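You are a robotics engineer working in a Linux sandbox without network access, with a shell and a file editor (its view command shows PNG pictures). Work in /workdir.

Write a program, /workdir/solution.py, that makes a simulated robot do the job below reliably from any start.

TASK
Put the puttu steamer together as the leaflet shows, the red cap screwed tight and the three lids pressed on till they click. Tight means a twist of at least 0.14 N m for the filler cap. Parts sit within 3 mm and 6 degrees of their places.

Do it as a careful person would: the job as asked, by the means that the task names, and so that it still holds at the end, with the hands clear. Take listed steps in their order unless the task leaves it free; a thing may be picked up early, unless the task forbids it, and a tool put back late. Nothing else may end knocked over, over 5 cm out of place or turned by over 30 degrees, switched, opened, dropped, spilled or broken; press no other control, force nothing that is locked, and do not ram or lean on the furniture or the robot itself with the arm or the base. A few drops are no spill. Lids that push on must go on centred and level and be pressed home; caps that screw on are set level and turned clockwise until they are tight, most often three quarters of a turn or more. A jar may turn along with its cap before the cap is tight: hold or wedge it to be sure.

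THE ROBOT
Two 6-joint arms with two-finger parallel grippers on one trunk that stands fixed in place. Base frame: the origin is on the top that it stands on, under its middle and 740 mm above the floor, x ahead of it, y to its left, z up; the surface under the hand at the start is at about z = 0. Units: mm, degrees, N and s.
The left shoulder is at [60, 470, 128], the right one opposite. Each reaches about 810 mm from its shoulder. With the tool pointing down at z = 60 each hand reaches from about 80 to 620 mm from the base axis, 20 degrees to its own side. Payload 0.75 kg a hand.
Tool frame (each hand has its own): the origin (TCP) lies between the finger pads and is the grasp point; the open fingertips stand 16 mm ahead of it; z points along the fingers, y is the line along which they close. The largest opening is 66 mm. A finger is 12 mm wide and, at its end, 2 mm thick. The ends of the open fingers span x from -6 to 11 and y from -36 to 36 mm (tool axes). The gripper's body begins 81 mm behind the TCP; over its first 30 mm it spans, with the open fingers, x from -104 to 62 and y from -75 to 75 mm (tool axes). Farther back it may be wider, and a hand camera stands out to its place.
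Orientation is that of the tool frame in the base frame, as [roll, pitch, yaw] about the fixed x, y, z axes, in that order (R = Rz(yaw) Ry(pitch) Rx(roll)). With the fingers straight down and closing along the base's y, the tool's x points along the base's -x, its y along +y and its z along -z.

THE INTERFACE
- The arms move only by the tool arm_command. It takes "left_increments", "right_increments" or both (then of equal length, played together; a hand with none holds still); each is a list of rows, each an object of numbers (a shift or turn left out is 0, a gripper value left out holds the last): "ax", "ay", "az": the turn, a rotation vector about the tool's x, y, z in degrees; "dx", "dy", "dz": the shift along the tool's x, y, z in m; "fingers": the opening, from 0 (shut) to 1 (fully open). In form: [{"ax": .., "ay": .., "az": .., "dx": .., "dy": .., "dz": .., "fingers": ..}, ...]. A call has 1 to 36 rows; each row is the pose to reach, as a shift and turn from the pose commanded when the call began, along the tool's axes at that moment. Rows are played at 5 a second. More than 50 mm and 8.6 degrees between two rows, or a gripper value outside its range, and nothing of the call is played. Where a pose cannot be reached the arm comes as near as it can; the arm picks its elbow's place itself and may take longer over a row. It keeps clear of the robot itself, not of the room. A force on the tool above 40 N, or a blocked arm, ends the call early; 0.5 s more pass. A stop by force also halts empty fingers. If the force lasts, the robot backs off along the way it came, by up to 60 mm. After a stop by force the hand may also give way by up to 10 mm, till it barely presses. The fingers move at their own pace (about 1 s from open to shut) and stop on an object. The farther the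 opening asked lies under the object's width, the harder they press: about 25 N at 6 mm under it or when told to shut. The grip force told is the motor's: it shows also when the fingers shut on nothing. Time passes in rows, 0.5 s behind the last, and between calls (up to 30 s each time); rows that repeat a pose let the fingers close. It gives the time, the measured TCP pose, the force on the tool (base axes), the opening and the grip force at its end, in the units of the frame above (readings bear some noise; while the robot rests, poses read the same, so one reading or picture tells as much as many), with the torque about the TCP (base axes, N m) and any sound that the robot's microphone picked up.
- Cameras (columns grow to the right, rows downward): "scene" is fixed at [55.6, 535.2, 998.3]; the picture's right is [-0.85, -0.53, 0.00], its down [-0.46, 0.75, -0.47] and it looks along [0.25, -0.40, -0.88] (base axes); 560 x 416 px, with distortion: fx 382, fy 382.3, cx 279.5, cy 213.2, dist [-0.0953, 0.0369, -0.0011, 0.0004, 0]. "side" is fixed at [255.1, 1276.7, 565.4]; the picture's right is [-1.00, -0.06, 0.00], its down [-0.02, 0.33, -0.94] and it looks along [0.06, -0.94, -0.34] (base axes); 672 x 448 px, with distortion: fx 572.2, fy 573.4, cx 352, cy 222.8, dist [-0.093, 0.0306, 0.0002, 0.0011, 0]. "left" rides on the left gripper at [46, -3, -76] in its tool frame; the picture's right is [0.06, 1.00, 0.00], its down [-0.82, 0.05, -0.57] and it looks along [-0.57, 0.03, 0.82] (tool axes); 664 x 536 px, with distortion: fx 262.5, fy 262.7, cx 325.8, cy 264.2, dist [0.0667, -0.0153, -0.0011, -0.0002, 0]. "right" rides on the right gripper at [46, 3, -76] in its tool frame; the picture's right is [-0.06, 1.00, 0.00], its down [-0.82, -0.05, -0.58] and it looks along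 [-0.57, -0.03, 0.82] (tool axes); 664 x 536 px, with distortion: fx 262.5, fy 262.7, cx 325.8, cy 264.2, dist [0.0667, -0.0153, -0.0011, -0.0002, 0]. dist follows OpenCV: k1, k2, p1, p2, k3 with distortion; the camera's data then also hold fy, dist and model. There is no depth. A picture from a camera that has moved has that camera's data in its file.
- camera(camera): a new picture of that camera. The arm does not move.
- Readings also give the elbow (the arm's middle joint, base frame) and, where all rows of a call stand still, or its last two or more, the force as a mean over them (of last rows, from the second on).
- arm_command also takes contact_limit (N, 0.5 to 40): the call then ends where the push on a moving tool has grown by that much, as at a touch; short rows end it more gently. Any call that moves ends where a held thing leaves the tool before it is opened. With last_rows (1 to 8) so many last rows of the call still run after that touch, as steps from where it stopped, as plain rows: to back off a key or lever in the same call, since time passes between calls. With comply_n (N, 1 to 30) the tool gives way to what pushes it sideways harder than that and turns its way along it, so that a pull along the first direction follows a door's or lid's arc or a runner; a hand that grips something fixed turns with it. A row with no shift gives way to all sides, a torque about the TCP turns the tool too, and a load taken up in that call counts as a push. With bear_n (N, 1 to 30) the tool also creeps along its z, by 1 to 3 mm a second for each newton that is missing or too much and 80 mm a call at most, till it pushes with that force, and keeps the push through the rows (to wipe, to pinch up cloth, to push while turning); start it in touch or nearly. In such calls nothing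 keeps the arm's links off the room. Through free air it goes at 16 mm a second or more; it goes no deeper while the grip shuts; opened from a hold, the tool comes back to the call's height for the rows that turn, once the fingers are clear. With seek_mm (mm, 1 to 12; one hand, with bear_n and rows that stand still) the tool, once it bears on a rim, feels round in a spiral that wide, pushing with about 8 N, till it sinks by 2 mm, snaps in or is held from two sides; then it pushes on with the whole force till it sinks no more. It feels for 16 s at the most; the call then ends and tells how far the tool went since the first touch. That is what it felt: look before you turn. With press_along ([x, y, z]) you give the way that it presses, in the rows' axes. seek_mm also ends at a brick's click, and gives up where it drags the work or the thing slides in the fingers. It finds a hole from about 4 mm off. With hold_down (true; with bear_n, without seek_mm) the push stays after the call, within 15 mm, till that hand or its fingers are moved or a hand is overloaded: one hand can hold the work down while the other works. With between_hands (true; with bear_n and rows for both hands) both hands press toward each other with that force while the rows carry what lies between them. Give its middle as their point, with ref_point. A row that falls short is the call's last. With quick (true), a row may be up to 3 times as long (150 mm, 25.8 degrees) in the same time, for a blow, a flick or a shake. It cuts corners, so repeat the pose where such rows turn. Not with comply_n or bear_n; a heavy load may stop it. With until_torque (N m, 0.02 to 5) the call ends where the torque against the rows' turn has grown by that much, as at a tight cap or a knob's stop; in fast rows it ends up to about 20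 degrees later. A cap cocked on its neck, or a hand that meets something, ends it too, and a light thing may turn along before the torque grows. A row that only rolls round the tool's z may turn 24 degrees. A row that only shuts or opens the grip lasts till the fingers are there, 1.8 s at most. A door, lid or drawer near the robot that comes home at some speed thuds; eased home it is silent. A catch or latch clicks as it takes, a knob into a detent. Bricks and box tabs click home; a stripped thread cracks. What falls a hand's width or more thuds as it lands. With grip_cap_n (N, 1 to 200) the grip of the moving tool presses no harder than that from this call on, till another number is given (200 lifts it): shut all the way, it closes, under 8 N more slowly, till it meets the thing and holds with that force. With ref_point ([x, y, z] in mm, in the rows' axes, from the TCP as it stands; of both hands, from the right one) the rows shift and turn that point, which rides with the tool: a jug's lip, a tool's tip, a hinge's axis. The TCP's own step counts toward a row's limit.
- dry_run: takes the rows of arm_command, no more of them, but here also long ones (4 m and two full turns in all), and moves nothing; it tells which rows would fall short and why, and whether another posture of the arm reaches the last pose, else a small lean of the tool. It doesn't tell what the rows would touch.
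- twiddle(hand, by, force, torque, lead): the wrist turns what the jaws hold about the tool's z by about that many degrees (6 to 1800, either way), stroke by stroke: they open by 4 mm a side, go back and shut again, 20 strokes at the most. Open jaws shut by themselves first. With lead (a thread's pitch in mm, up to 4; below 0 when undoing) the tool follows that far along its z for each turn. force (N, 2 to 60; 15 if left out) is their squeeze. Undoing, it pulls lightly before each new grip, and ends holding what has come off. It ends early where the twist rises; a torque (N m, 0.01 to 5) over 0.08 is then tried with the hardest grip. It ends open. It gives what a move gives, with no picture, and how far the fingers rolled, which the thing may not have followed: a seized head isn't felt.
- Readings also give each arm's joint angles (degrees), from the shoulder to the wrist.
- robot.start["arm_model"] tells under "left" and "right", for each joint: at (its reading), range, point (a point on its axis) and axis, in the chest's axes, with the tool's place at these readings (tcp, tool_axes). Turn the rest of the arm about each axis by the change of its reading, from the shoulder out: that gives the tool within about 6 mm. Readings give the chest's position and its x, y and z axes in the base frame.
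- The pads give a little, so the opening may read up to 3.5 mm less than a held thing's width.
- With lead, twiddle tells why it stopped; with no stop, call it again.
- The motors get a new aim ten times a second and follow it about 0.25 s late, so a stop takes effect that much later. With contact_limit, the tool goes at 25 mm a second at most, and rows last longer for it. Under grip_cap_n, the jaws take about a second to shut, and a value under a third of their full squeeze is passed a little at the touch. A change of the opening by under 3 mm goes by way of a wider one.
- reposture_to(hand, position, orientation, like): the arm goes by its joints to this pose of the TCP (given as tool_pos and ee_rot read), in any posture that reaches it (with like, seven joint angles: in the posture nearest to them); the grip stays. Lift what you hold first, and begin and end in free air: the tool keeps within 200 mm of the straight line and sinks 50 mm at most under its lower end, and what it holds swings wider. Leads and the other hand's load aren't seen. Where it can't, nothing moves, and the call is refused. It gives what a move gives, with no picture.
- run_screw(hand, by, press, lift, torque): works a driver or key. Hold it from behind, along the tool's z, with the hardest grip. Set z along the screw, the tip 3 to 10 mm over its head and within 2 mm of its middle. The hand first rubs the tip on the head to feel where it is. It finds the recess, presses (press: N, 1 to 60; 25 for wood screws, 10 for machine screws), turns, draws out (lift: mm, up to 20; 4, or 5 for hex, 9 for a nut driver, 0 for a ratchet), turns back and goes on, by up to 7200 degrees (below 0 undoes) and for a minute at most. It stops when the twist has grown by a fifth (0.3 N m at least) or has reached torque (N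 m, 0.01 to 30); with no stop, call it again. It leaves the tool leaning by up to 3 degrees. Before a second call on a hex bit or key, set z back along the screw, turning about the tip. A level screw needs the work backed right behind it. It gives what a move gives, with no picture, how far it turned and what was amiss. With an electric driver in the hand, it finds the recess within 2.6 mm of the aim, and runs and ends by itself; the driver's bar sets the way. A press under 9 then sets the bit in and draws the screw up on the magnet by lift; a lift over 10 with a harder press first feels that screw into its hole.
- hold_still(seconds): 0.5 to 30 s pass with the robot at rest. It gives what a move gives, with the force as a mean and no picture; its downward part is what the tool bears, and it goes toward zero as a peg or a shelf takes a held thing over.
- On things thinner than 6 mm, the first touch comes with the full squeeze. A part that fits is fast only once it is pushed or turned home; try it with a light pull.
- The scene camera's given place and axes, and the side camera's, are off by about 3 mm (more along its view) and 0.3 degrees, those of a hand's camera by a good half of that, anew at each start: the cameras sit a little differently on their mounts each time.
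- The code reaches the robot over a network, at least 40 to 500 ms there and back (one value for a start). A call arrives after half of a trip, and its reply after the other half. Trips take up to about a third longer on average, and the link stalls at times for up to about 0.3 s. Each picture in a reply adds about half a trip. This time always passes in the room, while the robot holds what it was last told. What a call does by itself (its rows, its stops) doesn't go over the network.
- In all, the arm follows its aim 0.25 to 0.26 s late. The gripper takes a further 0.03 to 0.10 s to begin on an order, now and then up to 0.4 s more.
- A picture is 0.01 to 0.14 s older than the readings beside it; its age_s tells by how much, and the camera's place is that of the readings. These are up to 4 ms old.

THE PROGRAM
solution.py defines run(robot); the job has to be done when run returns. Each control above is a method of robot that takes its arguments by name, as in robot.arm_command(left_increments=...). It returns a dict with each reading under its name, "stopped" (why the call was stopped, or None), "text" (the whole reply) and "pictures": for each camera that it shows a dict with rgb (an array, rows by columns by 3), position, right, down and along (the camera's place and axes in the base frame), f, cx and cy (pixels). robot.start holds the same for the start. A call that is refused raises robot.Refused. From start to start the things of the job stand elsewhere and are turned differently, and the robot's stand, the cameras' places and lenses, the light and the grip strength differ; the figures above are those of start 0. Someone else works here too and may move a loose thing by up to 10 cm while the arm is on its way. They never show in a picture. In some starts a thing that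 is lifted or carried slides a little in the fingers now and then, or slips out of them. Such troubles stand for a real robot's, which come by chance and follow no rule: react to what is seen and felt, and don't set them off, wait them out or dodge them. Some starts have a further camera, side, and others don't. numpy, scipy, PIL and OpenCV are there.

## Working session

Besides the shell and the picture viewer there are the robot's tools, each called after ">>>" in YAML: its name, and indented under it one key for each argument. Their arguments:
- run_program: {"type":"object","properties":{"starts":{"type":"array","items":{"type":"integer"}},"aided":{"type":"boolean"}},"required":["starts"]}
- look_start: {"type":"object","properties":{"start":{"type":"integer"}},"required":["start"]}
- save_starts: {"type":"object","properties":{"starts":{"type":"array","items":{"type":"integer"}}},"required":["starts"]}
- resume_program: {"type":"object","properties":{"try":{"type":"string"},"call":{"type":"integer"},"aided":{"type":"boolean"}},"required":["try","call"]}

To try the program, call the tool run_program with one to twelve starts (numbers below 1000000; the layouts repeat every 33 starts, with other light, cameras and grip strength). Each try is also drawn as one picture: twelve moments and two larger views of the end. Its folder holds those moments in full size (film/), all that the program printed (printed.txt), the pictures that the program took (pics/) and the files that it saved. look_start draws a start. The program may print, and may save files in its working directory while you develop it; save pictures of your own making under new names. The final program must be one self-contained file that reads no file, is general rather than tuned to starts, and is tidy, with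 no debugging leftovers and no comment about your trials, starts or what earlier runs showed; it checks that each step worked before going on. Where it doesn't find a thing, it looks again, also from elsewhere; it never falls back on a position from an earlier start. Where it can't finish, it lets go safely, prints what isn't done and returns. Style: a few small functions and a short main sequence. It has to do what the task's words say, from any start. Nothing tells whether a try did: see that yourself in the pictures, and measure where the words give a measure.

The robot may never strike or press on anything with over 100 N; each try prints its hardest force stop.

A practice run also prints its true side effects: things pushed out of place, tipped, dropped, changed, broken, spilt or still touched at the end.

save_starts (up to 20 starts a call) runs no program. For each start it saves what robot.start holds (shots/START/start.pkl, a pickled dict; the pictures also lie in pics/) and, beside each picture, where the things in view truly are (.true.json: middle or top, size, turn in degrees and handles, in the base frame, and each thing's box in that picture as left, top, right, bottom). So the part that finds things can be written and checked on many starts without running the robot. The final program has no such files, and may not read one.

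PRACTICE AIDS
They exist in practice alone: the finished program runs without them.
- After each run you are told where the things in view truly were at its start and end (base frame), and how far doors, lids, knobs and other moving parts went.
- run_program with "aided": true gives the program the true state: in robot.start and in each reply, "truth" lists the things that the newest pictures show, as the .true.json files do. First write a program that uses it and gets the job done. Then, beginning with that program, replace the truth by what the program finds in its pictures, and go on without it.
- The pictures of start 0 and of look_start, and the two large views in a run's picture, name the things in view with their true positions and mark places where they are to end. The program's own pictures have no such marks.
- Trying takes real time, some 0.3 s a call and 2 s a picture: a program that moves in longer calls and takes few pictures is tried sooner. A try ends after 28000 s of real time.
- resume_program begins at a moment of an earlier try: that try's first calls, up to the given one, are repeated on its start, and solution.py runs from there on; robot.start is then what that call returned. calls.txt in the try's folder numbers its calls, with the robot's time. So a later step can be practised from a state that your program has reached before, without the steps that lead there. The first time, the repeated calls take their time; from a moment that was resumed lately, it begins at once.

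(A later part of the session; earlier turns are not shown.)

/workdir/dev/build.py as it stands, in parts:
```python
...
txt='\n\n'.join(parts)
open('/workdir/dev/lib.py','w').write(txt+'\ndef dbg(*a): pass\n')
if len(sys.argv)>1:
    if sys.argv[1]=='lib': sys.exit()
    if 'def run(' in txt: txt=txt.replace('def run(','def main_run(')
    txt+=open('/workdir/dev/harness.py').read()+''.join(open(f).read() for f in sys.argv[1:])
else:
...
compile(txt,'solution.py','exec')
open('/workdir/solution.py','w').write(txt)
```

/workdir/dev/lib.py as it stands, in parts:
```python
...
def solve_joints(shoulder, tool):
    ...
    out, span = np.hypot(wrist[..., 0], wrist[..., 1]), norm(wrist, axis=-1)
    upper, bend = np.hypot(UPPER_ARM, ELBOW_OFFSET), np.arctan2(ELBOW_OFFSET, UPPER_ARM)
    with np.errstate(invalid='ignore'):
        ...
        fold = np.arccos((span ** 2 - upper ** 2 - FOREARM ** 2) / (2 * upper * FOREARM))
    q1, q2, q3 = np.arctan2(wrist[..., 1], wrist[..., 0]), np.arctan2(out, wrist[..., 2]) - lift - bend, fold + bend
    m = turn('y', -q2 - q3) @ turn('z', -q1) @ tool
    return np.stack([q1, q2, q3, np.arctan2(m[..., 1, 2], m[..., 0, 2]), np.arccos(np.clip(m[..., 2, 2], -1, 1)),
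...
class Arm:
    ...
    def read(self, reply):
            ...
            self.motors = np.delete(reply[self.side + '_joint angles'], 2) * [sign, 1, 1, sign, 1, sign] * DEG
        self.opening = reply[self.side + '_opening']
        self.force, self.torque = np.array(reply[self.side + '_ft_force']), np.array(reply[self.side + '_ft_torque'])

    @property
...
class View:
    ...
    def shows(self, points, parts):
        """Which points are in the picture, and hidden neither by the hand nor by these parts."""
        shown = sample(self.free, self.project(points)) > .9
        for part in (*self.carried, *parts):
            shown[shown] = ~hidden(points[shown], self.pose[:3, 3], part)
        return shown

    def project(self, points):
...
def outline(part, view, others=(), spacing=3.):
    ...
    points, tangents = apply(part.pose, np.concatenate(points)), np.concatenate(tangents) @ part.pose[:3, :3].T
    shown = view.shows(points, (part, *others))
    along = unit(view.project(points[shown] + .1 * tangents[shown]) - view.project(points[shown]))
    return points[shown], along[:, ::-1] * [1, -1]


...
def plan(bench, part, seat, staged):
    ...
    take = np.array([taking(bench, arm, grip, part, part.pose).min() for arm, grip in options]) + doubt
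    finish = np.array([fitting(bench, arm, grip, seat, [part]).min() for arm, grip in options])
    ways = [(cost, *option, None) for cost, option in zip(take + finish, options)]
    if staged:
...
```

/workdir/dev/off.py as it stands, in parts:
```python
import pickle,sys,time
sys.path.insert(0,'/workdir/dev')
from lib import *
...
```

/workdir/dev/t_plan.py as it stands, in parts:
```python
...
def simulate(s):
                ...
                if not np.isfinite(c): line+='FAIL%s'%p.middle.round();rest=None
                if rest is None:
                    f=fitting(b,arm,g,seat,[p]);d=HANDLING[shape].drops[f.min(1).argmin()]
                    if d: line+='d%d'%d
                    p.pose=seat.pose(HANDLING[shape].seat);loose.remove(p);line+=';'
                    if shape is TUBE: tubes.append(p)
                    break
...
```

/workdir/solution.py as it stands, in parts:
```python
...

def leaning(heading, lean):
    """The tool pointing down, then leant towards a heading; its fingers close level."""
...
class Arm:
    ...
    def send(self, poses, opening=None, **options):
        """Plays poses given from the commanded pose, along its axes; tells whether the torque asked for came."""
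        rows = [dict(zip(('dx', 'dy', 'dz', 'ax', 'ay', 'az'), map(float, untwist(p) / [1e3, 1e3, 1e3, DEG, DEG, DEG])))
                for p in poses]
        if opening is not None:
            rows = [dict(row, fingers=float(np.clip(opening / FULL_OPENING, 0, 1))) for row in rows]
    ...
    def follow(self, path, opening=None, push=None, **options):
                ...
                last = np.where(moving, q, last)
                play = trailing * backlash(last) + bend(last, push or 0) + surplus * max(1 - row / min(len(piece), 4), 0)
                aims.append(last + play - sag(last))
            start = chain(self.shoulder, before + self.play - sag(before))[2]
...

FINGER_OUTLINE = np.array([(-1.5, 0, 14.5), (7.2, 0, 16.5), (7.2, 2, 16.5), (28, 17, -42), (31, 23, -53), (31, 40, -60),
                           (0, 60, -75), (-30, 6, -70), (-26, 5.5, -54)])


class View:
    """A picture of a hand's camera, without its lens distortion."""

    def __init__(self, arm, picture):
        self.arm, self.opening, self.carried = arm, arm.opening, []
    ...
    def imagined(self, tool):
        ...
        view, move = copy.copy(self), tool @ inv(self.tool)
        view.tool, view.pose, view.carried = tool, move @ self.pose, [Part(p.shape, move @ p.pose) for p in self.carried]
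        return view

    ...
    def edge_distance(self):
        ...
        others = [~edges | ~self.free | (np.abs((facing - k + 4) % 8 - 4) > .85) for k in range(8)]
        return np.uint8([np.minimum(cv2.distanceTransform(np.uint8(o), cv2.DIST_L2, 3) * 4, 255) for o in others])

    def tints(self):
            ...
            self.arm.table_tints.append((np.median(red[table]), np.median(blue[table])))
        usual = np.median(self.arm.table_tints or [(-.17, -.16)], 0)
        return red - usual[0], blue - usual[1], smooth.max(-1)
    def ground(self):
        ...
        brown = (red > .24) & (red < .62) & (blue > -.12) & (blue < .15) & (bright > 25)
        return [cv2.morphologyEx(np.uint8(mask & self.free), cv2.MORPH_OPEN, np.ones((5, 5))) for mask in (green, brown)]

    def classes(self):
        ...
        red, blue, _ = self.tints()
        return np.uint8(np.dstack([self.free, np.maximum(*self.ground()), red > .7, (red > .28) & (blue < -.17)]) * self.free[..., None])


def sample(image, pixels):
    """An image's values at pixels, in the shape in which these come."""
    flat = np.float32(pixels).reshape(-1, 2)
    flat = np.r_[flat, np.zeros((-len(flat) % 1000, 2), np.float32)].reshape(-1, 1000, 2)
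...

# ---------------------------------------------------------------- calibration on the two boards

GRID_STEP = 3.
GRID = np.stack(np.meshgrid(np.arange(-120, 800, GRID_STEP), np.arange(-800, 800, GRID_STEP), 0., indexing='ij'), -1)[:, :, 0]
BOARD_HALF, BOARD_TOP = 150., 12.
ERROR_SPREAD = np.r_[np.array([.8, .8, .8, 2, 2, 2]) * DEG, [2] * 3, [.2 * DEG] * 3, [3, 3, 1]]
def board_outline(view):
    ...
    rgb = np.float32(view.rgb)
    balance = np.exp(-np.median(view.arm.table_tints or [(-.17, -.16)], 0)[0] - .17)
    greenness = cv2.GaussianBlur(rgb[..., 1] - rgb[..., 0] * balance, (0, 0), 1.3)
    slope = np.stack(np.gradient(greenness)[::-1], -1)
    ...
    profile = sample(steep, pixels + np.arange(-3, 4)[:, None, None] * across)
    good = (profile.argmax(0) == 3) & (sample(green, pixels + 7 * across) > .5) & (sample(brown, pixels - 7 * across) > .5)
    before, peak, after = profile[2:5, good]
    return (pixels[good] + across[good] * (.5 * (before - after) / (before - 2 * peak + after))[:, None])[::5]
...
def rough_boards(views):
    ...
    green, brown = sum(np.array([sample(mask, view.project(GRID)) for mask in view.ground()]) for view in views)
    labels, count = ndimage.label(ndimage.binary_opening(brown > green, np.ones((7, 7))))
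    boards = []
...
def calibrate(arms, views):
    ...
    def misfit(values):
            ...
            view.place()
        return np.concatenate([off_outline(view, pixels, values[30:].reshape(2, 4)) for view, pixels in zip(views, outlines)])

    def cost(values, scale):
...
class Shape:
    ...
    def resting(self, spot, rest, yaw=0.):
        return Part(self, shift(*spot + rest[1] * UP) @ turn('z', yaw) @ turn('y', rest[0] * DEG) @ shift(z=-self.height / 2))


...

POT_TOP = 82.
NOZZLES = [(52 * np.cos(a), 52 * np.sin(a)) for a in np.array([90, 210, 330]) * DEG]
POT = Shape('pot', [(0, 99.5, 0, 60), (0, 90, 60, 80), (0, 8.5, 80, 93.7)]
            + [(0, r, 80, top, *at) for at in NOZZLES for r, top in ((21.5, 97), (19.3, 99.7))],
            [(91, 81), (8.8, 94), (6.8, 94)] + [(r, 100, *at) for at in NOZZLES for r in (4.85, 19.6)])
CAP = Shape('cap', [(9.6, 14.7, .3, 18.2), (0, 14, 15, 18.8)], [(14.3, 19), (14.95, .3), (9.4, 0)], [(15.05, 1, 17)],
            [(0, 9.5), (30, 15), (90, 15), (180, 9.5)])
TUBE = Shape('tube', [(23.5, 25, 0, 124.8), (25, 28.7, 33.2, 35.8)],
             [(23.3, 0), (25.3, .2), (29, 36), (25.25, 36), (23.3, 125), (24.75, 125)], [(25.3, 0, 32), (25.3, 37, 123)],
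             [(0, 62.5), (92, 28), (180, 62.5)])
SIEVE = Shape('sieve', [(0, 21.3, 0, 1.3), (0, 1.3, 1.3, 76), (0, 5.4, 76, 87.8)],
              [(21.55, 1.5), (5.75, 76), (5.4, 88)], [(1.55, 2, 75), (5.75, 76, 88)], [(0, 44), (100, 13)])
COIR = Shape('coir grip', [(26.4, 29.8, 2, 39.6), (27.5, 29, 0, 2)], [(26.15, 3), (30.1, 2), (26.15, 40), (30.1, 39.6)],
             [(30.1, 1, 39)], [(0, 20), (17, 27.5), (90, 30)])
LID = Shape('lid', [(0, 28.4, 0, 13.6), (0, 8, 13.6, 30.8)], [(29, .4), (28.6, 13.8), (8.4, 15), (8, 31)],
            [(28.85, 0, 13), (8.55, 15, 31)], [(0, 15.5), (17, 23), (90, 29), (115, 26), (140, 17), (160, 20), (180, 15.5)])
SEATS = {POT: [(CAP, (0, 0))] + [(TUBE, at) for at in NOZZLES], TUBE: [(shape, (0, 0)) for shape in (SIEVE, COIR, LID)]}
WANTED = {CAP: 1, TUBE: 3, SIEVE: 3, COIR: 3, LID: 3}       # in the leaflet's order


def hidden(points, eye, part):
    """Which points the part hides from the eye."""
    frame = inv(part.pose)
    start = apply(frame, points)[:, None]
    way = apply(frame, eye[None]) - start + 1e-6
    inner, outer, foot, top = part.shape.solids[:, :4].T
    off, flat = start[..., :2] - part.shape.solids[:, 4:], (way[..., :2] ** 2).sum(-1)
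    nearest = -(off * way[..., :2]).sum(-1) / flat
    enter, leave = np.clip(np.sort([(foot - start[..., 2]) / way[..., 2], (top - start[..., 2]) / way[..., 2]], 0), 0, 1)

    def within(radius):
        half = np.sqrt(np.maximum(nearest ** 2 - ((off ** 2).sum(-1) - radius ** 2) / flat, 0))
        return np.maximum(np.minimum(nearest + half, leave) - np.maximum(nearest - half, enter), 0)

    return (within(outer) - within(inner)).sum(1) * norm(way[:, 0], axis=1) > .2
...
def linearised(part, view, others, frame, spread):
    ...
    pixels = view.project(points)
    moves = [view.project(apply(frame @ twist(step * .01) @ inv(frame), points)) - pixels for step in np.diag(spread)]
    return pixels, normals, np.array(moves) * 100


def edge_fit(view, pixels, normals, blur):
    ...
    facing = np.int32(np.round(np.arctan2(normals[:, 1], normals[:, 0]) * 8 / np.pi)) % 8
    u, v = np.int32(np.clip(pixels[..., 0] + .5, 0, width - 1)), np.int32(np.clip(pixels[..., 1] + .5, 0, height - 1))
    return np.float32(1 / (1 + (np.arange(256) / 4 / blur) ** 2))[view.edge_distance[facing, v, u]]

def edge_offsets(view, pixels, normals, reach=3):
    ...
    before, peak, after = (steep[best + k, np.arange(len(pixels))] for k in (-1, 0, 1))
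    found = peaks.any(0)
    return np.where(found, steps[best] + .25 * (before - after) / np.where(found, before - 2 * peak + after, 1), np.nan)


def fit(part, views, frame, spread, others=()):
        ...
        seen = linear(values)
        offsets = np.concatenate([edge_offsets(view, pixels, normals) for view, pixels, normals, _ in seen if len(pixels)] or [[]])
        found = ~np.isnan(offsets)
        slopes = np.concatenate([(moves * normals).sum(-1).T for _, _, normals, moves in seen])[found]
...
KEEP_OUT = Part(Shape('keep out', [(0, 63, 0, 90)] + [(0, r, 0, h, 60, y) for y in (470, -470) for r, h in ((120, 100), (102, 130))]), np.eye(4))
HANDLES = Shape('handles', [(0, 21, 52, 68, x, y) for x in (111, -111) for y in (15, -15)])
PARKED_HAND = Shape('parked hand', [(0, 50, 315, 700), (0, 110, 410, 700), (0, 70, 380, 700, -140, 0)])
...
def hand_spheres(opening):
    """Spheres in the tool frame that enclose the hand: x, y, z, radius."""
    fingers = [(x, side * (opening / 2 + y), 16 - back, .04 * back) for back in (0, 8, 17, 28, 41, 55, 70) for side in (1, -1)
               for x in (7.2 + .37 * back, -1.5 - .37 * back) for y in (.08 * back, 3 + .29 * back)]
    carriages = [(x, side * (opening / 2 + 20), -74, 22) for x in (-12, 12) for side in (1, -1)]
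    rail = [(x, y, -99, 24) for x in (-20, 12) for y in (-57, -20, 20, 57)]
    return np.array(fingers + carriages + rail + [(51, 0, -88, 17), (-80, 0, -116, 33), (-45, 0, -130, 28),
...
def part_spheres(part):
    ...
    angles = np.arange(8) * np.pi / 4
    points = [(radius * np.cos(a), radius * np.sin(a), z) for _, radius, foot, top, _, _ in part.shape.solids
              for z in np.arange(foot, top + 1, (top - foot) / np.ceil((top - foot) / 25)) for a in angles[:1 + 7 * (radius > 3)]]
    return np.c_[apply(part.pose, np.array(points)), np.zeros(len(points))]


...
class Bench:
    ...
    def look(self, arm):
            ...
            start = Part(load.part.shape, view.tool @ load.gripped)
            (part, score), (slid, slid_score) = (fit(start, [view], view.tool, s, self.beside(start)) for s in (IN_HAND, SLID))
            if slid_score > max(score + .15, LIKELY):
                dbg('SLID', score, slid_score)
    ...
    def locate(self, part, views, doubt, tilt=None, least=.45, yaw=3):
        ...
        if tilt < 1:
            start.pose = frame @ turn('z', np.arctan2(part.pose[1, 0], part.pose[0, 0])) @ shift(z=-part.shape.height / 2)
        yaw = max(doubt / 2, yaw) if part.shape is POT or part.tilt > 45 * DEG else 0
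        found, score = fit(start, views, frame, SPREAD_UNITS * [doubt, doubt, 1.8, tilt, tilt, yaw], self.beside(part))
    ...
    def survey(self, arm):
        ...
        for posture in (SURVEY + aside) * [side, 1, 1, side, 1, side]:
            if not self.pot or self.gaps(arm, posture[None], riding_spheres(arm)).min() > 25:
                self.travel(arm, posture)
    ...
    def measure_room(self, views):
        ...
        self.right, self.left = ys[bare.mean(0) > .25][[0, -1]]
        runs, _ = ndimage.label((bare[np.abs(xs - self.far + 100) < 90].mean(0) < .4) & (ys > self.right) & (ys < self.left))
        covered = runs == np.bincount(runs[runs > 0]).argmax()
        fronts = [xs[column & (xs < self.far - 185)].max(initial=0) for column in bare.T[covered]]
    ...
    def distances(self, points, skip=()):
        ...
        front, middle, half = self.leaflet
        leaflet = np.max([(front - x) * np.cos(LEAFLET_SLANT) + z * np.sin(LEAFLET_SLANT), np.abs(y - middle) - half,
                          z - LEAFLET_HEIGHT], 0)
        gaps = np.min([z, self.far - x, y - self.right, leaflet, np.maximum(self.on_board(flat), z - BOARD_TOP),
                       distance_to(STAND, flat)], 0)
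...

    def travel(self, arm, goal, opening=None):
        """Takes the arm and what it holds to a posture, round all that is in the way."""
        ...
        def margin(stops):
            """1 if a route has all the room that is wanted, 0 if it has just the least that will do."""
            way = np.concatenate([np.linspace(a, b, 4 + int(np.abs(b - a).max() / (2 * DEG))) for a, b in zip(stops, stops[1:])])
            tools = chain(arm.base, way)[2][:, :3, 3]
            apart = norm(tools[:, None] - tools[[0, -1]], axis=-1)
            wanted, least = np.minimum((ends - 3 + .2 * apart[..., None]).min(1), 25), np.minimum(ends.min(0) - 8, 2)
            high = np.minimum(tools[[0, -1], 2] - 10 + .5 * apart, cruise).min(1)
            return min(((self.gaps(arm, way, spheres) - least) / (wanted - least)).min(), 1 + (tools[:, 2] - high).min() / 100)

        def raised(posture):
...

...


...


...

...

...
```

```bash
cd /workdir && cp -r src bak/src_run022 && python3 - <<'EOF'
import sys; sys.path.insert(0,'/workdir/dev')
from ed import *
sub('src/h_main.py','''def clear_hands(bench):''','''def back_off(bench, arm):
    """Frees an empty hand: back along its fingers if there is room, or else upward."""
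    arm.fingers(arm.opening + 8)
    goals = np.array([arm.tool @ shift(z=-50), shift(z=50) @ arm.tool])
    room = np.nan_to_num(bench.gaps(arm, arm.solve(goals), riding_spheres(arm)).min(1))
    arm.draw_back(goals[np.minimum(room, 10).argmax()])


def clear_hands(bench):''')
sub('src/h_main.py','''            arm.fingers(arm.opening + 8)
            arm.draw_back(arm.tool @ shift(z=-50))
''','''            back_off(bench, arm)
''')
EOF
grep -v '^\s*dbg(' -n src/*.py | awk -F: '{l=$0; sub(/^[^:]*:[^:]*:/,"",l); if (length(l)>120) print $1":"$2":"length(l)}' | tr '\n' ' '
```

```text
src/a_arm.py:209:121 src/b_sight.py:30:121 src/b_sight.py:85:121 src/b_sight.py:90:137 src/b_sight.py:97:128 src/b_sight.py:98:126 src/b_sight.py:104:126 src/b_sight.py:123:123 src/b_sight.py:168:126 src/c_parts.py:18:126 src/c_parts.py:83:121 src/c_parts.py:90:124 src/c_parts.py:103:121 src/c_parts.py:190:131 src/d_bench.py:9:136 src/d_bench.py:10:145 src/d_bench.py:21:126 src/d_bench.py:33:130 src/d_bench.py:94:127 src/d_bench.py:116:122 src/d_bench.py:170:125 src/d_bench.py:215:129 src/d_bench.py:220:127 src/d_bench.py:223:126 src/e_find.py:31:123 src/e_find.py:56:133 src/e_find.py:60:132 src/e_find.py:92:140 src/f_plan.py:16:133 src/f_plan.py:17:123 src/f_plan.py:19:123 src/f_plan.py:107:142 src/f_plan.py:136:128 src/f_plan.py:147:127 src/g_skills.py:115:130 src/g_skills.py:121:134 src/g_skills.py:127:124 src/g_skills.py:213:128 src/g_skills.py:278:125 src/h_main.py:28:128 
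```

```bash
cd /workdir && python3 dev/build.py && cp solution.py /tmp/before.py && python3 - <<'EOF'
import sys; sys.path.insert(0,'/workdir/dev')
from ed import *
A,B,C,D,E,F,G,H=['src/%s.py'%n for n in 'a_arm b_sight c_parts d_bench e_find f_plan g_skills h_main'.split()]
# ---- a
sub(A,'''                play = trailing * backlash(last) + bend(last, push or 0) + surplus * max(1 - row / min(len(piece), 4), 0)
''','''                fading = max(1 - row / min(len(piece), 4), 0)
                play = trailing * backlash(last) + bend(last, push or 0) + surplus * fading
''')
sub(A,'''        rows = [dict(zip(('dx', 'dy', 'dz', 'ax', 'ay', 'az'), map(float, untwist(p) / [1e3, 1e3, 1e3, DEG, DEG, DEG])))
                for p in poses]
''','''        steps = [untwist(pose) / [1e3, 1e3, 1e3, DEG, DEG, DEG] for pose in poses]
        rows = [dict(zip(('dx', 'dy', 'dz', 'ax', 'ay', 'az'), map(float, step))) for step in steps]
''')
# ---- b
span(B,'FINGER_OUTLINE = ','\n\n\nclass View','''FINGER_OUTLINE = np.array([(-1.5, 0, 14.5), (7.2, 0, 16.5), (7.2, 2, 16.5), (28, 17, -42), (31, 23, -53),
                           (31, 40, -60), (0, 60, -75), (-30, 6, -70), (-26, 5.5, -54)])
USUAL_TINT = (-.17, -.16)       # the table's redness and blueness in neutral light''')
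sub(B,'''        view.tool, view.pose, view.carried = tool, move @ self.pose, [Part(p.shape, move @ p.pose) for p in self.carried]
''','''        view.tool, view.pose = tool, move @ self.pose
        view.carried = [Part(part.shape, move @ part.pose) for part in self.carried]
''')
sub(B,'''        return np.uint8([np.minimum(cv2.distanceTransform(np.uint8(o), cv2.DIST_L2, 3) * 4, 255) for o in others])
''','''        return np.uint8([np.minimum(cv2.distanceTransform(np.uint8(o), cv2.DIST_L2, 3) * 4, 255) for o in others])
''')
sub(B,'''usual = np.median(self.arm.table_tints or [(-.17, -.16)], 0)''','''usual = np.median(self.arm.table_tints or [USUAL_TINT], 0)''')
sub(B,'''        return [cv2.morphologyEx(np.uint8(mask & self.free), cv2.MORPH_OPEN, np.ones((5, 5))) for mask in (green, brown)]
''','''        masks = np.uint8([green & self.free, brown & self.free])
        return [cv2.morphologyEx(mask, cv2.MORPH_OPEN, np.ones((5, 5))) for mask in masks]
''')
sub(B,'''        return np.uint8(np.dstack([self.free, np.maximum(*self.ground()), red > .7, (red > .28) & (blue < -.17)]) * self.free[..., None])
''','''        masks = np.dstack([self.free, np.maximum(*self.ground()), red > .7, (red > .28) & (blue < -.17)])
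        return np.uint8(masks * self.free[..., None])
''')
span(B,'''    flat = np.float32(pixels).reshape(-1, 2)''','''\n\n\n# ---------------------------------------------------------------- calibration''','''    flat, channels = np.float32(pixels).reshape(-1, 2), image.shape[2:]
    padded = np.r_[flat, np.zeros((-len(flat) % 1000, 2), np.float32)].reshape(-1, 1000, 2)
    image = image if image.dtype == np.int16 else np.float32(image)
    values = np.float32(cv2.remap(image, np.clip(padded, -9, 9999), None, cv2.INTER_LINEAR))
    return values.reshape((-1,) + channels)[:len(flat)].reshape(pixels.shape[:-1] + channels)''')
sub(B,'''GRID = np.stack(np.meshgrid(np.arange(-120, 800, GRID_STEP), np.arange(-800, 800, GRID_STEP), 0., indexing='ij'), -1)[:, :, 0]
''','''GRID = np.moveaxis(np.mgrid[-120:800:GRID_STEP, -800:800:GRID_STEP, :1], 0, -1)[:, :, 0]
''')
sub(B,'''    balance = np.exp(-np.median(view.arm.table_tints or [(-.17, -.16)], 0)[0] - .17)
''','''    balance = np.exp(USUAL_TINT[0] - np.median(view.arm.table_tints or [USUAL_TINT], 0)[0])
''')
sub(B,'''    good = (profile.argmax(0) == 3) & (sample(green, pixels + 7 * across) > .5) & (sample(brown, pixels - 7 * across) > .5)
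''','''    flanked = (sample(green, pixels + 7 * across) > .5) & (sample(brown, pixels - 7 * across) > .5)
    good = (profile.argmax(0) == 3) & flanked
''')
sub(B,'''labels, count = ndimage.label''','''labels, _ = ndimage.label''')
sub(B,'''        return np.concatenate([off_outline(view, pixels, values[30:].reshape(2, 4)) for view, pixels in zip(views, outlines)])
''','''        boards = values[30:].reshape(2, 4)
        return np.concatenate([off_outline(view, pixels, boards) for view, pixels in zip(views, outlines)])
''')
# ---- c
sub(C,'''        return Part(self, shift(*spot + rest[1] * UP) @ turn('z', yaw) @ turn('y', rest[0] * DEG) @ shift(z=-self.height / 2))
''','''        tilt, height = rest
        middle = shift(*spot + height * UP) @ turn('z', yaw) @ turn('y', tilt * DEG)
        return Part(self, middle @ shift(z=-self.height / 2))
''')
span(C,'''POT_TOP = 82.''','''WANTED = ''','''POT_TOP = 82.
NOZZLES = [(52 * np.cos(a), 52 * np.sin(a)) for a in np.array([90, 210, 330]) * DEG]
POT = Shape('pot',
            solids=[(0, 99.5, 0, 60), (0, 90, 60, 80), (0, 8.5, 80, 93.7)]
            + [(0, r, 80, top, *at) for at in NOZZLES for r, top in ((21.5, 97), (19.3, 99.7))],
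            rings=[(91, 81), (8.8, 94), (6.8, 94)] + [(r, 100, *at) for at in NOZZLES for r in (4.85, 19.6)])
CAP = Shape('cap',
            solids=[(9.6, 14.7, .3, 18.2), (0, 14, 15, 18.8)],
            rings=[(14.3, 19), (14.95, .3), (9.4, 0)],
            sides=[(15.05, 1, 17)],
            rests=[(0, 9.5), (30, 15), (90, 15), (180, 9.5)])
TUBE = Shape('tube',
             solids=[(23.5, 25, 0, 124.8), (25, 28.7, 33.2, 35.8)],
             rings=[(23.3, 0), (25.3, .2), (29, 36), (25.25, 36), (23.3, 125), (24.75, 125)],
             sides=[(25.3, 0, 32), (25.3, 37, 123)],
             rests=[(0, 62.5), (92, 28), (180, 62.5)])
SIEVE = Shape('sieve',
              solids=[(0, 21.3, 0, 1.3), (0, 1.3, 1.3, 76), (0, 5.4, 76, 87.8)],
              rings=[(21.55, 1.5), (5.75, 76), (5.4, 88)],
              sides=[(1.55, 2, 75), (5.75, 76, 88)],
              rests=[(0, 44), (100, 13)])
COIR = Shape('coir grip',
             solids=[(26.4, 29.8, 2, 39.6), (27.5, 29, 0, 2)],
             rings=[(26.15, 3), (30.1, 2), (26.15, 40), (30.1, 39.6)],
             sides=[(30.1, 1, 39)],
             rests=[(0, 20), (17, 27.5), (90, 30)])
LID = Shape('lid',
            solids=[(0, 28.4, 0, 13.6), (0, 8, 13.6, 30.8)],
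            rings=[(29, .4), (28.6, 13.8), (8.4, 15), (8, 31)],
            sides=[(28.85, 0, 13), (8.55, 15, 31)],
            rests=[(0, 15.5), (17, 23), (90, 29), (115, 26), (140, 17), (160, 20), (180, 15.5)])
SEATS = {POT: [(CAP, (0, 0))] + [(TUBE, at) for at in NOZZLES],
         TUBE: [(shape, (0, 0)) for shape in (SIEVE, COIR, LID)]}
''')
sub(C,'''    enter, leave = np.clip(np.sort([(foot - start[..., 2]) / way[..., 2], (top - start[..., 2]) / way[..., 2]], 0), 0, 1)
''','''    low, high = np.clip(np.sort([(level - start[..., 2]) / way[..., 2] for level in (foot, top)], 0), 0, 1)
''')
sub(C,'''np.minimum(nearest + half, leave) - np.maximum(nearest - half, enter), 0)''','''np.minimum(closest + half, high) - np.maximum(closest - half, low), 0)''')
sub(C,'''    nearest = -(off * way''','''    closest = -(off * way''')
sub(C,'''np.maximum(nearest ** 2 - ((off''','''np.maximum(closest ** 2 - ((off''')
sub(C,'''    moves = [view.project(apply(frame @ twist(step * .01) @ inv(frame), points)) - pixels for step in np.diag(spread)]
    return pixels, normals, np.array(moves) * 100
''','''    moved = [view.project(apply(frame @ twist(step * .01) @ inv(frame), points)) for step in np.diag(spread)]
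    return pixels, normals, (np.array(moved) - pixels) * 100
''')
sub(C,'''    u, v = np.int32(np.clip(pixels[..., 0] + .5, 0, width - 1)), np.int32(np.clip(pixels[..., 1] + .5, 0, height - 1))
''','''    u = np.int32(np.clip(pixels[..., 0] + .5, 0, width - 1))
    v = np.int32(np.clip(pixels[..., 1] + .5, 0, height - 1))
''')
sub(C,'''    found = peaks.any(0)
    return np.where(found, steps[best] + .25 * (before - after) / np.where(found, before - 2 * peak + after, 1), np.nan)
''','''    curve = np.where(peaks.any(0), before - 2 * peak + after, np.nan)
    return steps[best] + .25 * (before - after) / curve
''')
sub(C,'''        offsets = np.concatenate([edge_offsets(view, pixels, normals) for view, pixels, normals, _ in seen if len(pixels)] or [[]])
''','''        offsets = np.concatenate([edge_offsets(view, pixels, normals) if len(pixels) else []
                                  for view, pixels, normals, _ in seen])
''')
# ---- d
span(D,'''STAND = ''','''HANDLES = ''','''ARM_FEET = (470, -470)
STAND = Part(Shape('stand', [(0, 55, 0, 110), (0, 40, 110, 900, -20, 0)] + [
    (0, r, 0, top, x, y) for y in ARM_FEET for x, r, top in ((60, 112, 25), (60, 80, 170), (-50, 85, 40))]), np.eye(4))
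KEEP_OUT = Part(Shape('keep out', [(0, 63, 0, 90)] + [
    (0, r, 0, top, 60, y) for y in ARM_FEET for r, top in ((120, 100), (102, 130))]), np.eye(4))
''')
span(D,'''    fingers = [(x, side''','''    carriages = ''','''    fingers = [(x, side * (opening / 2 + y), 16 - back, .04 * back)
               for back in (0, 8, 17, 28, 41, 55, 70) for side in (1, -1)
               for x in (7.2 + .37 * back, -1.5 - .37 * back) for y in (.08 * back, 3 + .29 * back)]
''')
span(D,'''    points = [(radius * np.cos(a)''','''    return np.c_[apply(part.pose''','''    points = [(radius * np.cos(a), radius * np.sin(a), z) for _, radius, foot, top, _, _ in part.shape.solids
              for z in np.arange(foot, top + 1, (top - foot) / np.ceil((top - foot) / 25))
              for a in (angles if radius > 3 else angles[:1])]
''')
sub(D,'''            (part, score), (slid, slid_score) = (fit(start, [view], view.tool, s, self.beside(start)) for s in (IN_HAND, SLID))
''','''            part, score = fit(start, [view], view.tool, IN_HAND, self.beside(start))
            slid, slid_score = fit(start, [view], view.tool, SLID, self.beside(start))
''')
sub(D,'''            start.pose = frame @ turn('z', np.arctan2(part.pose[1, 0], part.pose[0, 0])) @ shift(z=-part.shape.height / 2)
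''','''            start.pose = frame @ spin_of(part.pose) @ shift(z=-part.shape.height / 2)
''')
sub(A,'''def leaning(heading, lean):''','''def spin_of(pose):
    """A pose's turn about z, without its tilt and shift."""
    return turn('z', np.arctan2(pose[1, 0], pose[0, 0]))


def leaning(heading, lean):''')
sub(D,'''        runs, _ = ndimage.label((bare[np.abs(xs - self.far + 100) < 90].mean(0) < .4) & (ys > self.right) & (ys < self.left))
''','''        far_strip = bare[np.abs(xs - self.far + 100) < 90].mean(0)
        runs, _ = ndimage.label((far_strip < .4) & (ys > self.right) & (ys < self.left))
''')
sub(D,'''        leaflet = np.max([(front - x) * np.cos(LEAFLET_SLANT) + z * np.sin(LEAFLET_SLANT), np.abs(y - middle) - half,
                          z - LEAFLET_HEIGHT], 0)
''','''        before_leaflet = (front - x) * np.cos(LEAFLET_SLANT) + z * np.sin(LEAFLET_SLANT)
        leaflet = np.max([before_leaflet, np.abs(y - middle) - half, z - LEAFLET_HEIGHT], 0)
''')
span(D,'''            way = np.concatenate([np.linspace(a, b, 4''','''        routes = [[start, goal]]''','''            way = np.concatenate([np.linspace(a, b, 4 + int(np.abs(b - a).max() / (2 * DEG)))
                                  for a, b in zip(stops, stops[1:])])
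            tools = chain(arm.base, way)[2][:, :3, 3]
            apart = norm(tools[:, None] - tools[[0, -1]], axis=-1)
            wanted = np.minimum((ends - 3 + .2 * apart[..., None]).min(1), 25)
            least = np.minimum(ends.min(0) - 8, 2)
            high = np.minimum(tools[[0, -1], 2] - 10 + .5 * apart, cruise).min(1)
            room = (self.gaps(arm, way, spheres) - least) / (wanted - least)
            return min(room.min(), 1 + (tools[:, 2] - high).min() / 100)

        def raised(posture):
            lifts = rng.uniform([0, -30, -30, 0, -15, 0], [0, 0, 15, 0, 25, 0], (40, 6)) * DEG
            return [q for q in posture + lifts * rng.uniform(.3, 1.5, (40, 1)) if within_limits(q)] or [posture]

''')
sub(D,'''        routes = [[start, goal]] + [[start, q, goal] for at in (0, .5, 1) for q in raised(start + at * (goal - start))]
''','''        routes = [[start, goal]]
        routes += [[start, q, goal] for at in (0, .5, 1) for q in raised(start + at * (goal - start))]
''')
# ---- e
sub(E,'''    places = bench.ground(apply(shift(*spot) @ turn('z', yaw), np.c_[along.ravel(), across.ravel(), 0 * along.ravel()]))
''','''    offsets = np.c_[along.ravel(), across.ravel(), np.zeros(along.size)]
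    places = bench.ground(apply(shift(*spot) @ turn('z', yaw), offsets))
''')
sub(E,'''    return bench.distances(part.middle + 4 * UP) > 0 and all(distance_to(other, skin).min() > -10 for other in bench.parts)
''','''    apart = all(distance_to(other, skin).min() > -10 for other in bench.parts)
    return apart and bench.distances(part.middle + 4 * UP) > 0
''')
sub(E,'''    return np.concatenate([sample(view.classes()[..., 1], view.project(points))[view.shows(points, [pot])] for view in views]).mean()
''','''    return np.concatenate([sample(view.classes()[..., 1], view.project(points))[view.shows(points, [pot])]
                           for view in views]).mean()
''')
sub(E,'''    """Finds the pot where it was, or else on the widest covered patch; of three turns that suit its nozzles, the handles decide."""
''','''    """Finds the pot where it was, or else on the widest covered patch.

    Three turns suit its nozzles; the handles tell which is the right one.
    """
''')
sub(E,'''            if all(shown(bench, views, part, .5) == 0 for part in (seat.part, *seat.part.riders) if part is seat.part or part.shape is LID):
''','''            signs = [seat.part] + [rider for rider in seat.part.riders if rider.shape is LID]
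            if all(shown(bench, views, part, .5) == 0 for part in signs):
''')
# ---- f
span(F,'''HANDLING = {''','''SPINS = ''','''HANDLING = {
    CAP: Handling(holds=((13, 0, 30, 9, 0, 60), (9.5, 0, 30, 10, 70, 140)),
                  entry=94, seat=85, drops=(0,), room=9, stages=((90, 15),)),
    TUBE: Handling(holds=((100, 0, 50.5, 4, 0, 60), (80, 0, 50.5, 4, 0, 70), (62, 0, 50.5, 4, 40, 140)),
                   entry=100, seat=82.5, drops=(0,), room=22, stages=((92, 28),)),
    SIEVE: Handling(holds=((82, 0, 11.5, 10, 0, 50), (42, 0, 3, 10, 50, 140)),
                    entry=125, seat=17.5, drops=(20, 30, 40, 50, 60), room=6, stages=((100, 13),)),
    COIR: Handling(holds=((24, 0, 60, 6, 0, 60), (20, 0, 60, 6, 70, 140)),
                   entry=125, seat=36, drops=(0, 15, 30, 45, 60, 70), room=22, stages=((90, 30),)),
    LID: Handling(holds=((24, 0, 17, 10, 0, 60), (7, 0, 57.5, 10, 70, 140),
                         (2, 27, 4, 11, 140, 180), (2, -27, 4, 11, 140, 180)),
                  entry=125, seat=113, drops=(0,), room=22, stages=((35, 29), (140, 17)))}
''')
sub(F,'''    return strain(bench, arm, grip, poses, rise, handling.room, skip) + (drops / 40) ** 2 + slant + (grip.width != handling.holds[0][2]) * 1e3
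''','''    unsuited = 1e3 * (grip.width != handling.holds[0][2])
    return strain(bench, arm, grip, poses, rise, handling.room, skip) + (drops / 40) ** 2 + slant + unsuited
''')
sub(F,'''    """The easiest way of a part to a seat: its cost, the first arm and grip, and where that grip sets it down, if not there."""
''','''    """The easiest way of a part to a seat: its cost, the first arm and grip, and the first stop on the way, if any."""
''')
sub(F,'''            onward = (rest + (doubt + np.minimum(finish, (rest + onward).min(1, initial=np.inf)))[:, None]).min(0) + EXTRA_MOVE
''','''            from_grip = doubt + np.minimum(finish, (rest + onward).min(1, initial=np.inf))
            onward = (rest + from_grip[:, None]).min(0) + EXTRA_MOVE
''')
# ---- g
span(G,'''    for gap, lean, heading, arm in itertools''','''    return max(options, key=lambda option: option[0])''','''    leans, headings = np.arange(-30, 31, 10) * DEG, np.arange(4) * 90 * DEG
    for gap, lean, heading, arm in itertools.product((14, 35), leans, headings, bench.arms):
        line = bench.ground(rear + np.array([-gap * way, -gap * way, step - 10 * way]))
        line[:, 2] = line[:, 2].max() + np.array([80, 8, 8])
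        tools = shift(*line.T) @ leaning(np.arctan2(way[1], way[0]) + heading, lean) @ shift(z=-16)
        postures = arm.solve(np.r_[tools, between(tools[1], tools[2], [.3, .6])])
        if within_limits(postures, 5 * DEG).all() and np.ptp(postures, axis=0).max() < 1.5:
            before = bench.gaps(arm, postures[:2], hand_spheres(0)).min()
            during = bench.gaps(arm, postures, hand_spheres(0), [part]).min()
            options.append((min(before, during, 10) - abs(lean) - abs(np.cos(heading)), arm, tools))
''')
sub(G,'''    """Pushes a part, best along its axis, to where it is easier to take, if there is such a place; tells whether it did."""
''','''    """Pushes a part, best along its axis, to a place where it is easier to take; tells whether there was one."""
''')
sub(G,'''        aside = sight * np.clip(offset()[2], -4, 5) / sight[2] * trust + rng.normal(size=3) * [1, 1, 0] * (.7 if trust else 1.5)
''','''        misjudged = sight * np.clip(offset()[2], -4, 5) / sight[2]
        aside = misjudged * trust + rng.normal(size=3) * [1, 1, 0] * (.7 if trust else 1.5)
''')
sub(G,'''    turned = inv(seat.pose(0)) @ arm.tool @ arm.load.pose
    upright = turn('z', np.arctan2(turned[1, 0], turned[0, 0]))
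''','''    upright = spin_of(inv(seat.pose(0)) @ arm.tool @ arm.load.pose)
''')
sub(G,'''    free[free] = bench.gaps(arm, postures[free], hand_spheres(grip.opening(HANDLING[CAP].room)), [cap]).min(1, initial=9) > 0
''','''    spheres = hand_spheres(grip.opening(HANDLING[CAP].room))
    free[free] = bench.gaps(arm, postures[free], spheres, [cap]).min(1, initial=9) > 0
''')
sub(G,'''        insert(bench, arm, seat) if rest is None else set_down(bench, arm, rest[None])
''','''        if rest is None:
            insert(bench, arm, seat)
        else:
            set_down(bench, arm, rest[None])
''')
sub(G,'''    if arm.load:
        if rest is None:
            insert(bench, arm, seat)
        else:
            set_down(bench, arm, rest[None])
''','''    if arm.load and rest is None:
        insert(bench, arm, seat)
    elif arm.load:
        set_down(bench, arm, rest[None])
''')
# ---- h
sub(H,'''        elif bench.pot and (arm.opening < FULL_OPENING - 4 or bench.gaps(arm, arm.joints[None], riding_spheres(arm)).min() < 8):
''','''        elif bench.pot and (arm.opening < FULL_OPENING - 4 or bench.clearance(arm, arm.joints) < 8):
''')
sub(H,'''    goals = np.array([arm.tool @ shift(z=-50), shift(z=50) @ arm.tool])
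    room = np.nan_to_num(bench.gaps(arm, arm.solve(goals), riding_spheres(arm)).min(1))
    arm.draw_back(goals[np.minimum(room, 10).argmax()])
''','''    goals = arm.tool @ shift(z=-50), shift(z=50) @ arm.tool
    arm.draw_back(max(goals, key=lambda goal: min(np.nan_to_num(bench.clearance(arm, arm.solve(goal))), 10)))
''')
sub(D,'''    def travel(self, arm''','''    def clearance(self, arm, posture):
        """The least room around the arm and what it holds."""
        return self.gaps(arm, posture[None], riding_spheres(arm)).min()

    def travel(self, arm''')
sub(D,'''self.gaps(arm, posture[None], riding_spheres(arm)).min() > 25''','''self.clearance(arm, posture) > 25''')
sub(G,'''    side, spheres = near[:3, 1], riding_spheres(arm)
''','''    side = near[:3, 1]
''')
sub(G,'''bench.gaps(arm, posture[None], spheres).min() < 8''','''bench.clearance(arm, posture) < 8''')
EOF
python3 dev/build.py && awk 'length>120{print FILENAME":"FNR": "$0}' solution.py; wc -l solution.py; cat dev/ed.py
```

```text
1636 solution.py
def sub(f,a,b):
    f='/workdir/'+f;t=open(f).read(); assert a in t,(f,a); open(f,'w').write(t.replace(a,b,1))
def span(f,a,b,new):
    f='/workdir/'+f;t=open(f).read();i=t.index(a);j=t.index(b,i+1) if b else len(t);open(f,'w').write(t[:i]+new+t[j:])
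```

```bash
cd /workdir && cat > dev/lint.py <<'EOF'
import ast,re,collections,builtins
src=open('/workdir/solution.py').read();tree=ast.parse(src)
loads=collections.Counter(n.id for n in ast.walk(tree) if isinstance(n,ast.Name) and isinstance(n.ctx,ast.Load))
attrs=collections.Counter(n.attr for n in ast.walk(tree) if isinstance(n,ast.Attribute) and isinstance(n.ctx,ast.Load))
top=set()
for n in tree.body:
    names=[n.name] if isinstance(n,(ast.FunctionDef,ast.ClassDef)) else [a.asname or a.name for a in n.names] if isinstance(n,(ast.Import,ast.ImportFrom)) else [x.id for x in ast.walk(n) if isinstance(x,ast.Name) and isinstance(x.ctx,ast.Store)] if isinstance(n,ast.Assign) else []
    for x in names:
        top.add(x)
        if not loads[x] and x!='run': print('unused',x)
    if isinstance(n,ast.ClassDef):
        for m in n.body:
            x=m.name if isinstance(m,ast.FunctionDef) else m.target.id if isinstance(m,ast.AnnAssign) else None
            if x and not x.startswith('__') and not attrs[x]: print('unused member',n.name,x)
for a in {n.attr for n in ast.walk(tree) if isinstance(n,ast.Attribute) and isinstance(n.ctx,ast.Store)}:
    if not attrs[a]: print('attr never read',a)
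funcs=[f for n in tree.body for f in ([n] if isinstance(n,ast.FunctionDef) else n.body if isinstance(n,ast.ClassDef) else []) if isinstance(f,ast.FunctionDef)]
for f in funcs:
    st={x.id for x in ast.walk(f) if isinstance(x,ast.Name) and isinstance(x.ctx,ast.Store)}|{a.arg for a in ast.walk(f) if isinstance(a,ast.arg)}|{g.name for g in ast.walk(f) if isinstance(g,(ast.FunctionDef,ast.ExceptHandler)) and g is not f}
    ld={x.id for x in ast.walk(f) if isinstance(x,ast.Name) and isinstance(x.ctx,ast.Load)}
    for x in st-ld-{'_','self',None}: print('unused local',f.name,x)
    for x in ld-st-top-set(dir(builtins)): print('UNDEFINED',f.name,x)
    for x in st&top:
        if x in {g.name for g in funcs}: print('shadows',f.name,x)
print(len(funcs),'functions; longest',sorted([(f.end_lineno-f.lineno+1,f.name) for f in funcs])[-8:])
print('dbg' in src, max(map(len,src.split('\n'))))
EOF
python3 dev/lint.py; python3 - <<'EOF'
import numpy as np
a={};b={}
import importlib.util,sys
def load(p,n):
    s=importlib.util.spec_from_file_location(n,p);m=importlib.util.module_from_spec(s);sys.modules[n]=m;s.loader.exec_module(m);return m
a=load('/tmp/before.py','a');b=load('/workdir/solution.py','b')
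for k,v in vars(a).items():
    if k.isupper():
        w=getattr(b,k)
        same=np.array_equal(v,w) if isinstance(v,np.ndarray) else repr(v)==repr(w)
        if not same: print('differs',k)
print(b.GRID.dtype,b.GRID.shape,b.GRID.flags['C_CONTIGUOUS'])
EOF
```

```text
attr never read force
shadows solve_joints bend
shadows shows shown
shadows outline shown
unused local slide_to_edges height
shadows plan finish
139 functions; longest [(23, 'enter'), (23, 'find_pot'), (23, 'resting_places'), (24, 'shove'), (25, 'follow'), (26, 'search_table'), (36, 'fit'), (37, 'travel')]
False 120
float64 (307, 534, 3) False
```

```bash
cd /workdir && python3 - <<'EOF'
import sys,re; sys.path.insert(0,'/workdir/dev')
from ed import *
A,B,C,D,E,F,G,H=['src/%s.py'%n for n in 'a_arm b_sight c_parts d_bench e_find f_plan g_skills h_main'.split()]
sub(B,'np.moveaxis(np.mgrid[-120:800:GRID_STEP, -800:800:GRID_STEP, :1], 0, -1)[:, :, 0]','np.stack(np.mgrid[-120:800:GRID_STEP, -800:800:GRID_STEP, :1], -1)[:, :, 0]')
sub(A,'''        self.opening = reply[self.side + '_opening']
        self.force, self.torque = np.array(reply[self.side + '_ft_force']), np.array(reply[self.side + '_ft_torque'])
''','''        self.opening, self.torque = reply[self.side + '_opening'], np.array(reply[self.side + '_ft_torque'])
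''')
sub(A,'''upper, bend = np.hypot(''','''upper, crook = np.hypot(''')
sub(A,'''    q1, q2, q3 = np.arctan2(wrist[..., 1], wrist[..., 0]), np.arctan2(out, wrist[..., 2]) - lift - bend, fold + bend
''','''    q1, q2, q3 = np.arctan2(wrist[..., 1], wrist[..., 0]), np.arctan2(out, wrist[..., 2]) - lift - crook, fold + crook
''')
sub(B,'''        shown = sample(self.free, self.project(points)) > .9
        for part in (*self.carried, *parts):
            shown[shown] = ~hidden(points[shown], self.pose[:3, 3], part)
        return shown
''','''        visible = sample(self.free, self.project(points)) > .9
        for part in (*self.carried, *parts):
            visible[visible] = ~hidden(points[visible], self.pose[:3, 3], part)
        return visible
''')
sub(C,'''    shown = view.shows(points, (part, *others))
    along = unit(view.project(points[shown] + .1 * tangents[shown]) - view.project(points[shown]))
    return points[shown], along[:, ::-1] * [1, -1]
''','''    visible = view.shows(points, (part, *others))
    along = unit(view.project(points[visible] + .1 * tangents[visible]) - view.project(points[visible]))
    return points[visible], along[:, ::-1] * [1, -1]
''')
sub(E,'''    tilt, height = rest
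    reach = max(shape.radius, shape.height / 2 * np.sin(tilt * DEG))
''','''    reach = max(shape.radius, shape.height / 2 * np.sin(rest[0] * DEG))
''')
t=open(F).read()
t=t.replace("    finish = np.array([fitting","    fit_in = np.array([fitting").replace("zip(take + finish, options)","zip(take + fit_in, options)").replace("np.minimum(finish, (rest","np.minimum(fit_in, (rest")
open(F,'w').write(t)
open('dev/harness.py','a').write("Arm.force=property(lambda s:np.array(s.reply[s.side+'_ft_force']))\n")
sub('dev/build.py',"'\\ndef dbg(*a): pass\\n'","'\\ndef dbg(*a): pass\\nArm.force=0\\n'")
EOF
python3 dev/build.py && python3 dev/lint.py && cd dev && OMP_NUM_THREADS=1 python3 t_find.py 3,8,16 | cut -c1-200
```

```text
139 functions; longest [(23, 'enter'), (23, 'find_pot'), (23, 'resting_places'), (24, 'shove'), (25, 'follow'), (26, 'search_table'), (36, 'fit'), (37, 'travel')]
False 120
009_start3 30s spots 13 err 1.1 low [0.74, 0.76, 0.78] hi 0 [] []
011_start8 27s spots 13 err 1.4 low [0.67, 0.72, 0.8] hi 0 [] []
012_start16 53s spots 28 err 1.3 low [0.78, 0.81, 0.81] hi 0.52 [] []
```

```bash
cd /workdir && python3 dev/build.py && cp solution.py bak/solution_run023.py && cp -r src bak/src_run023
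```

```text
(no output)
```

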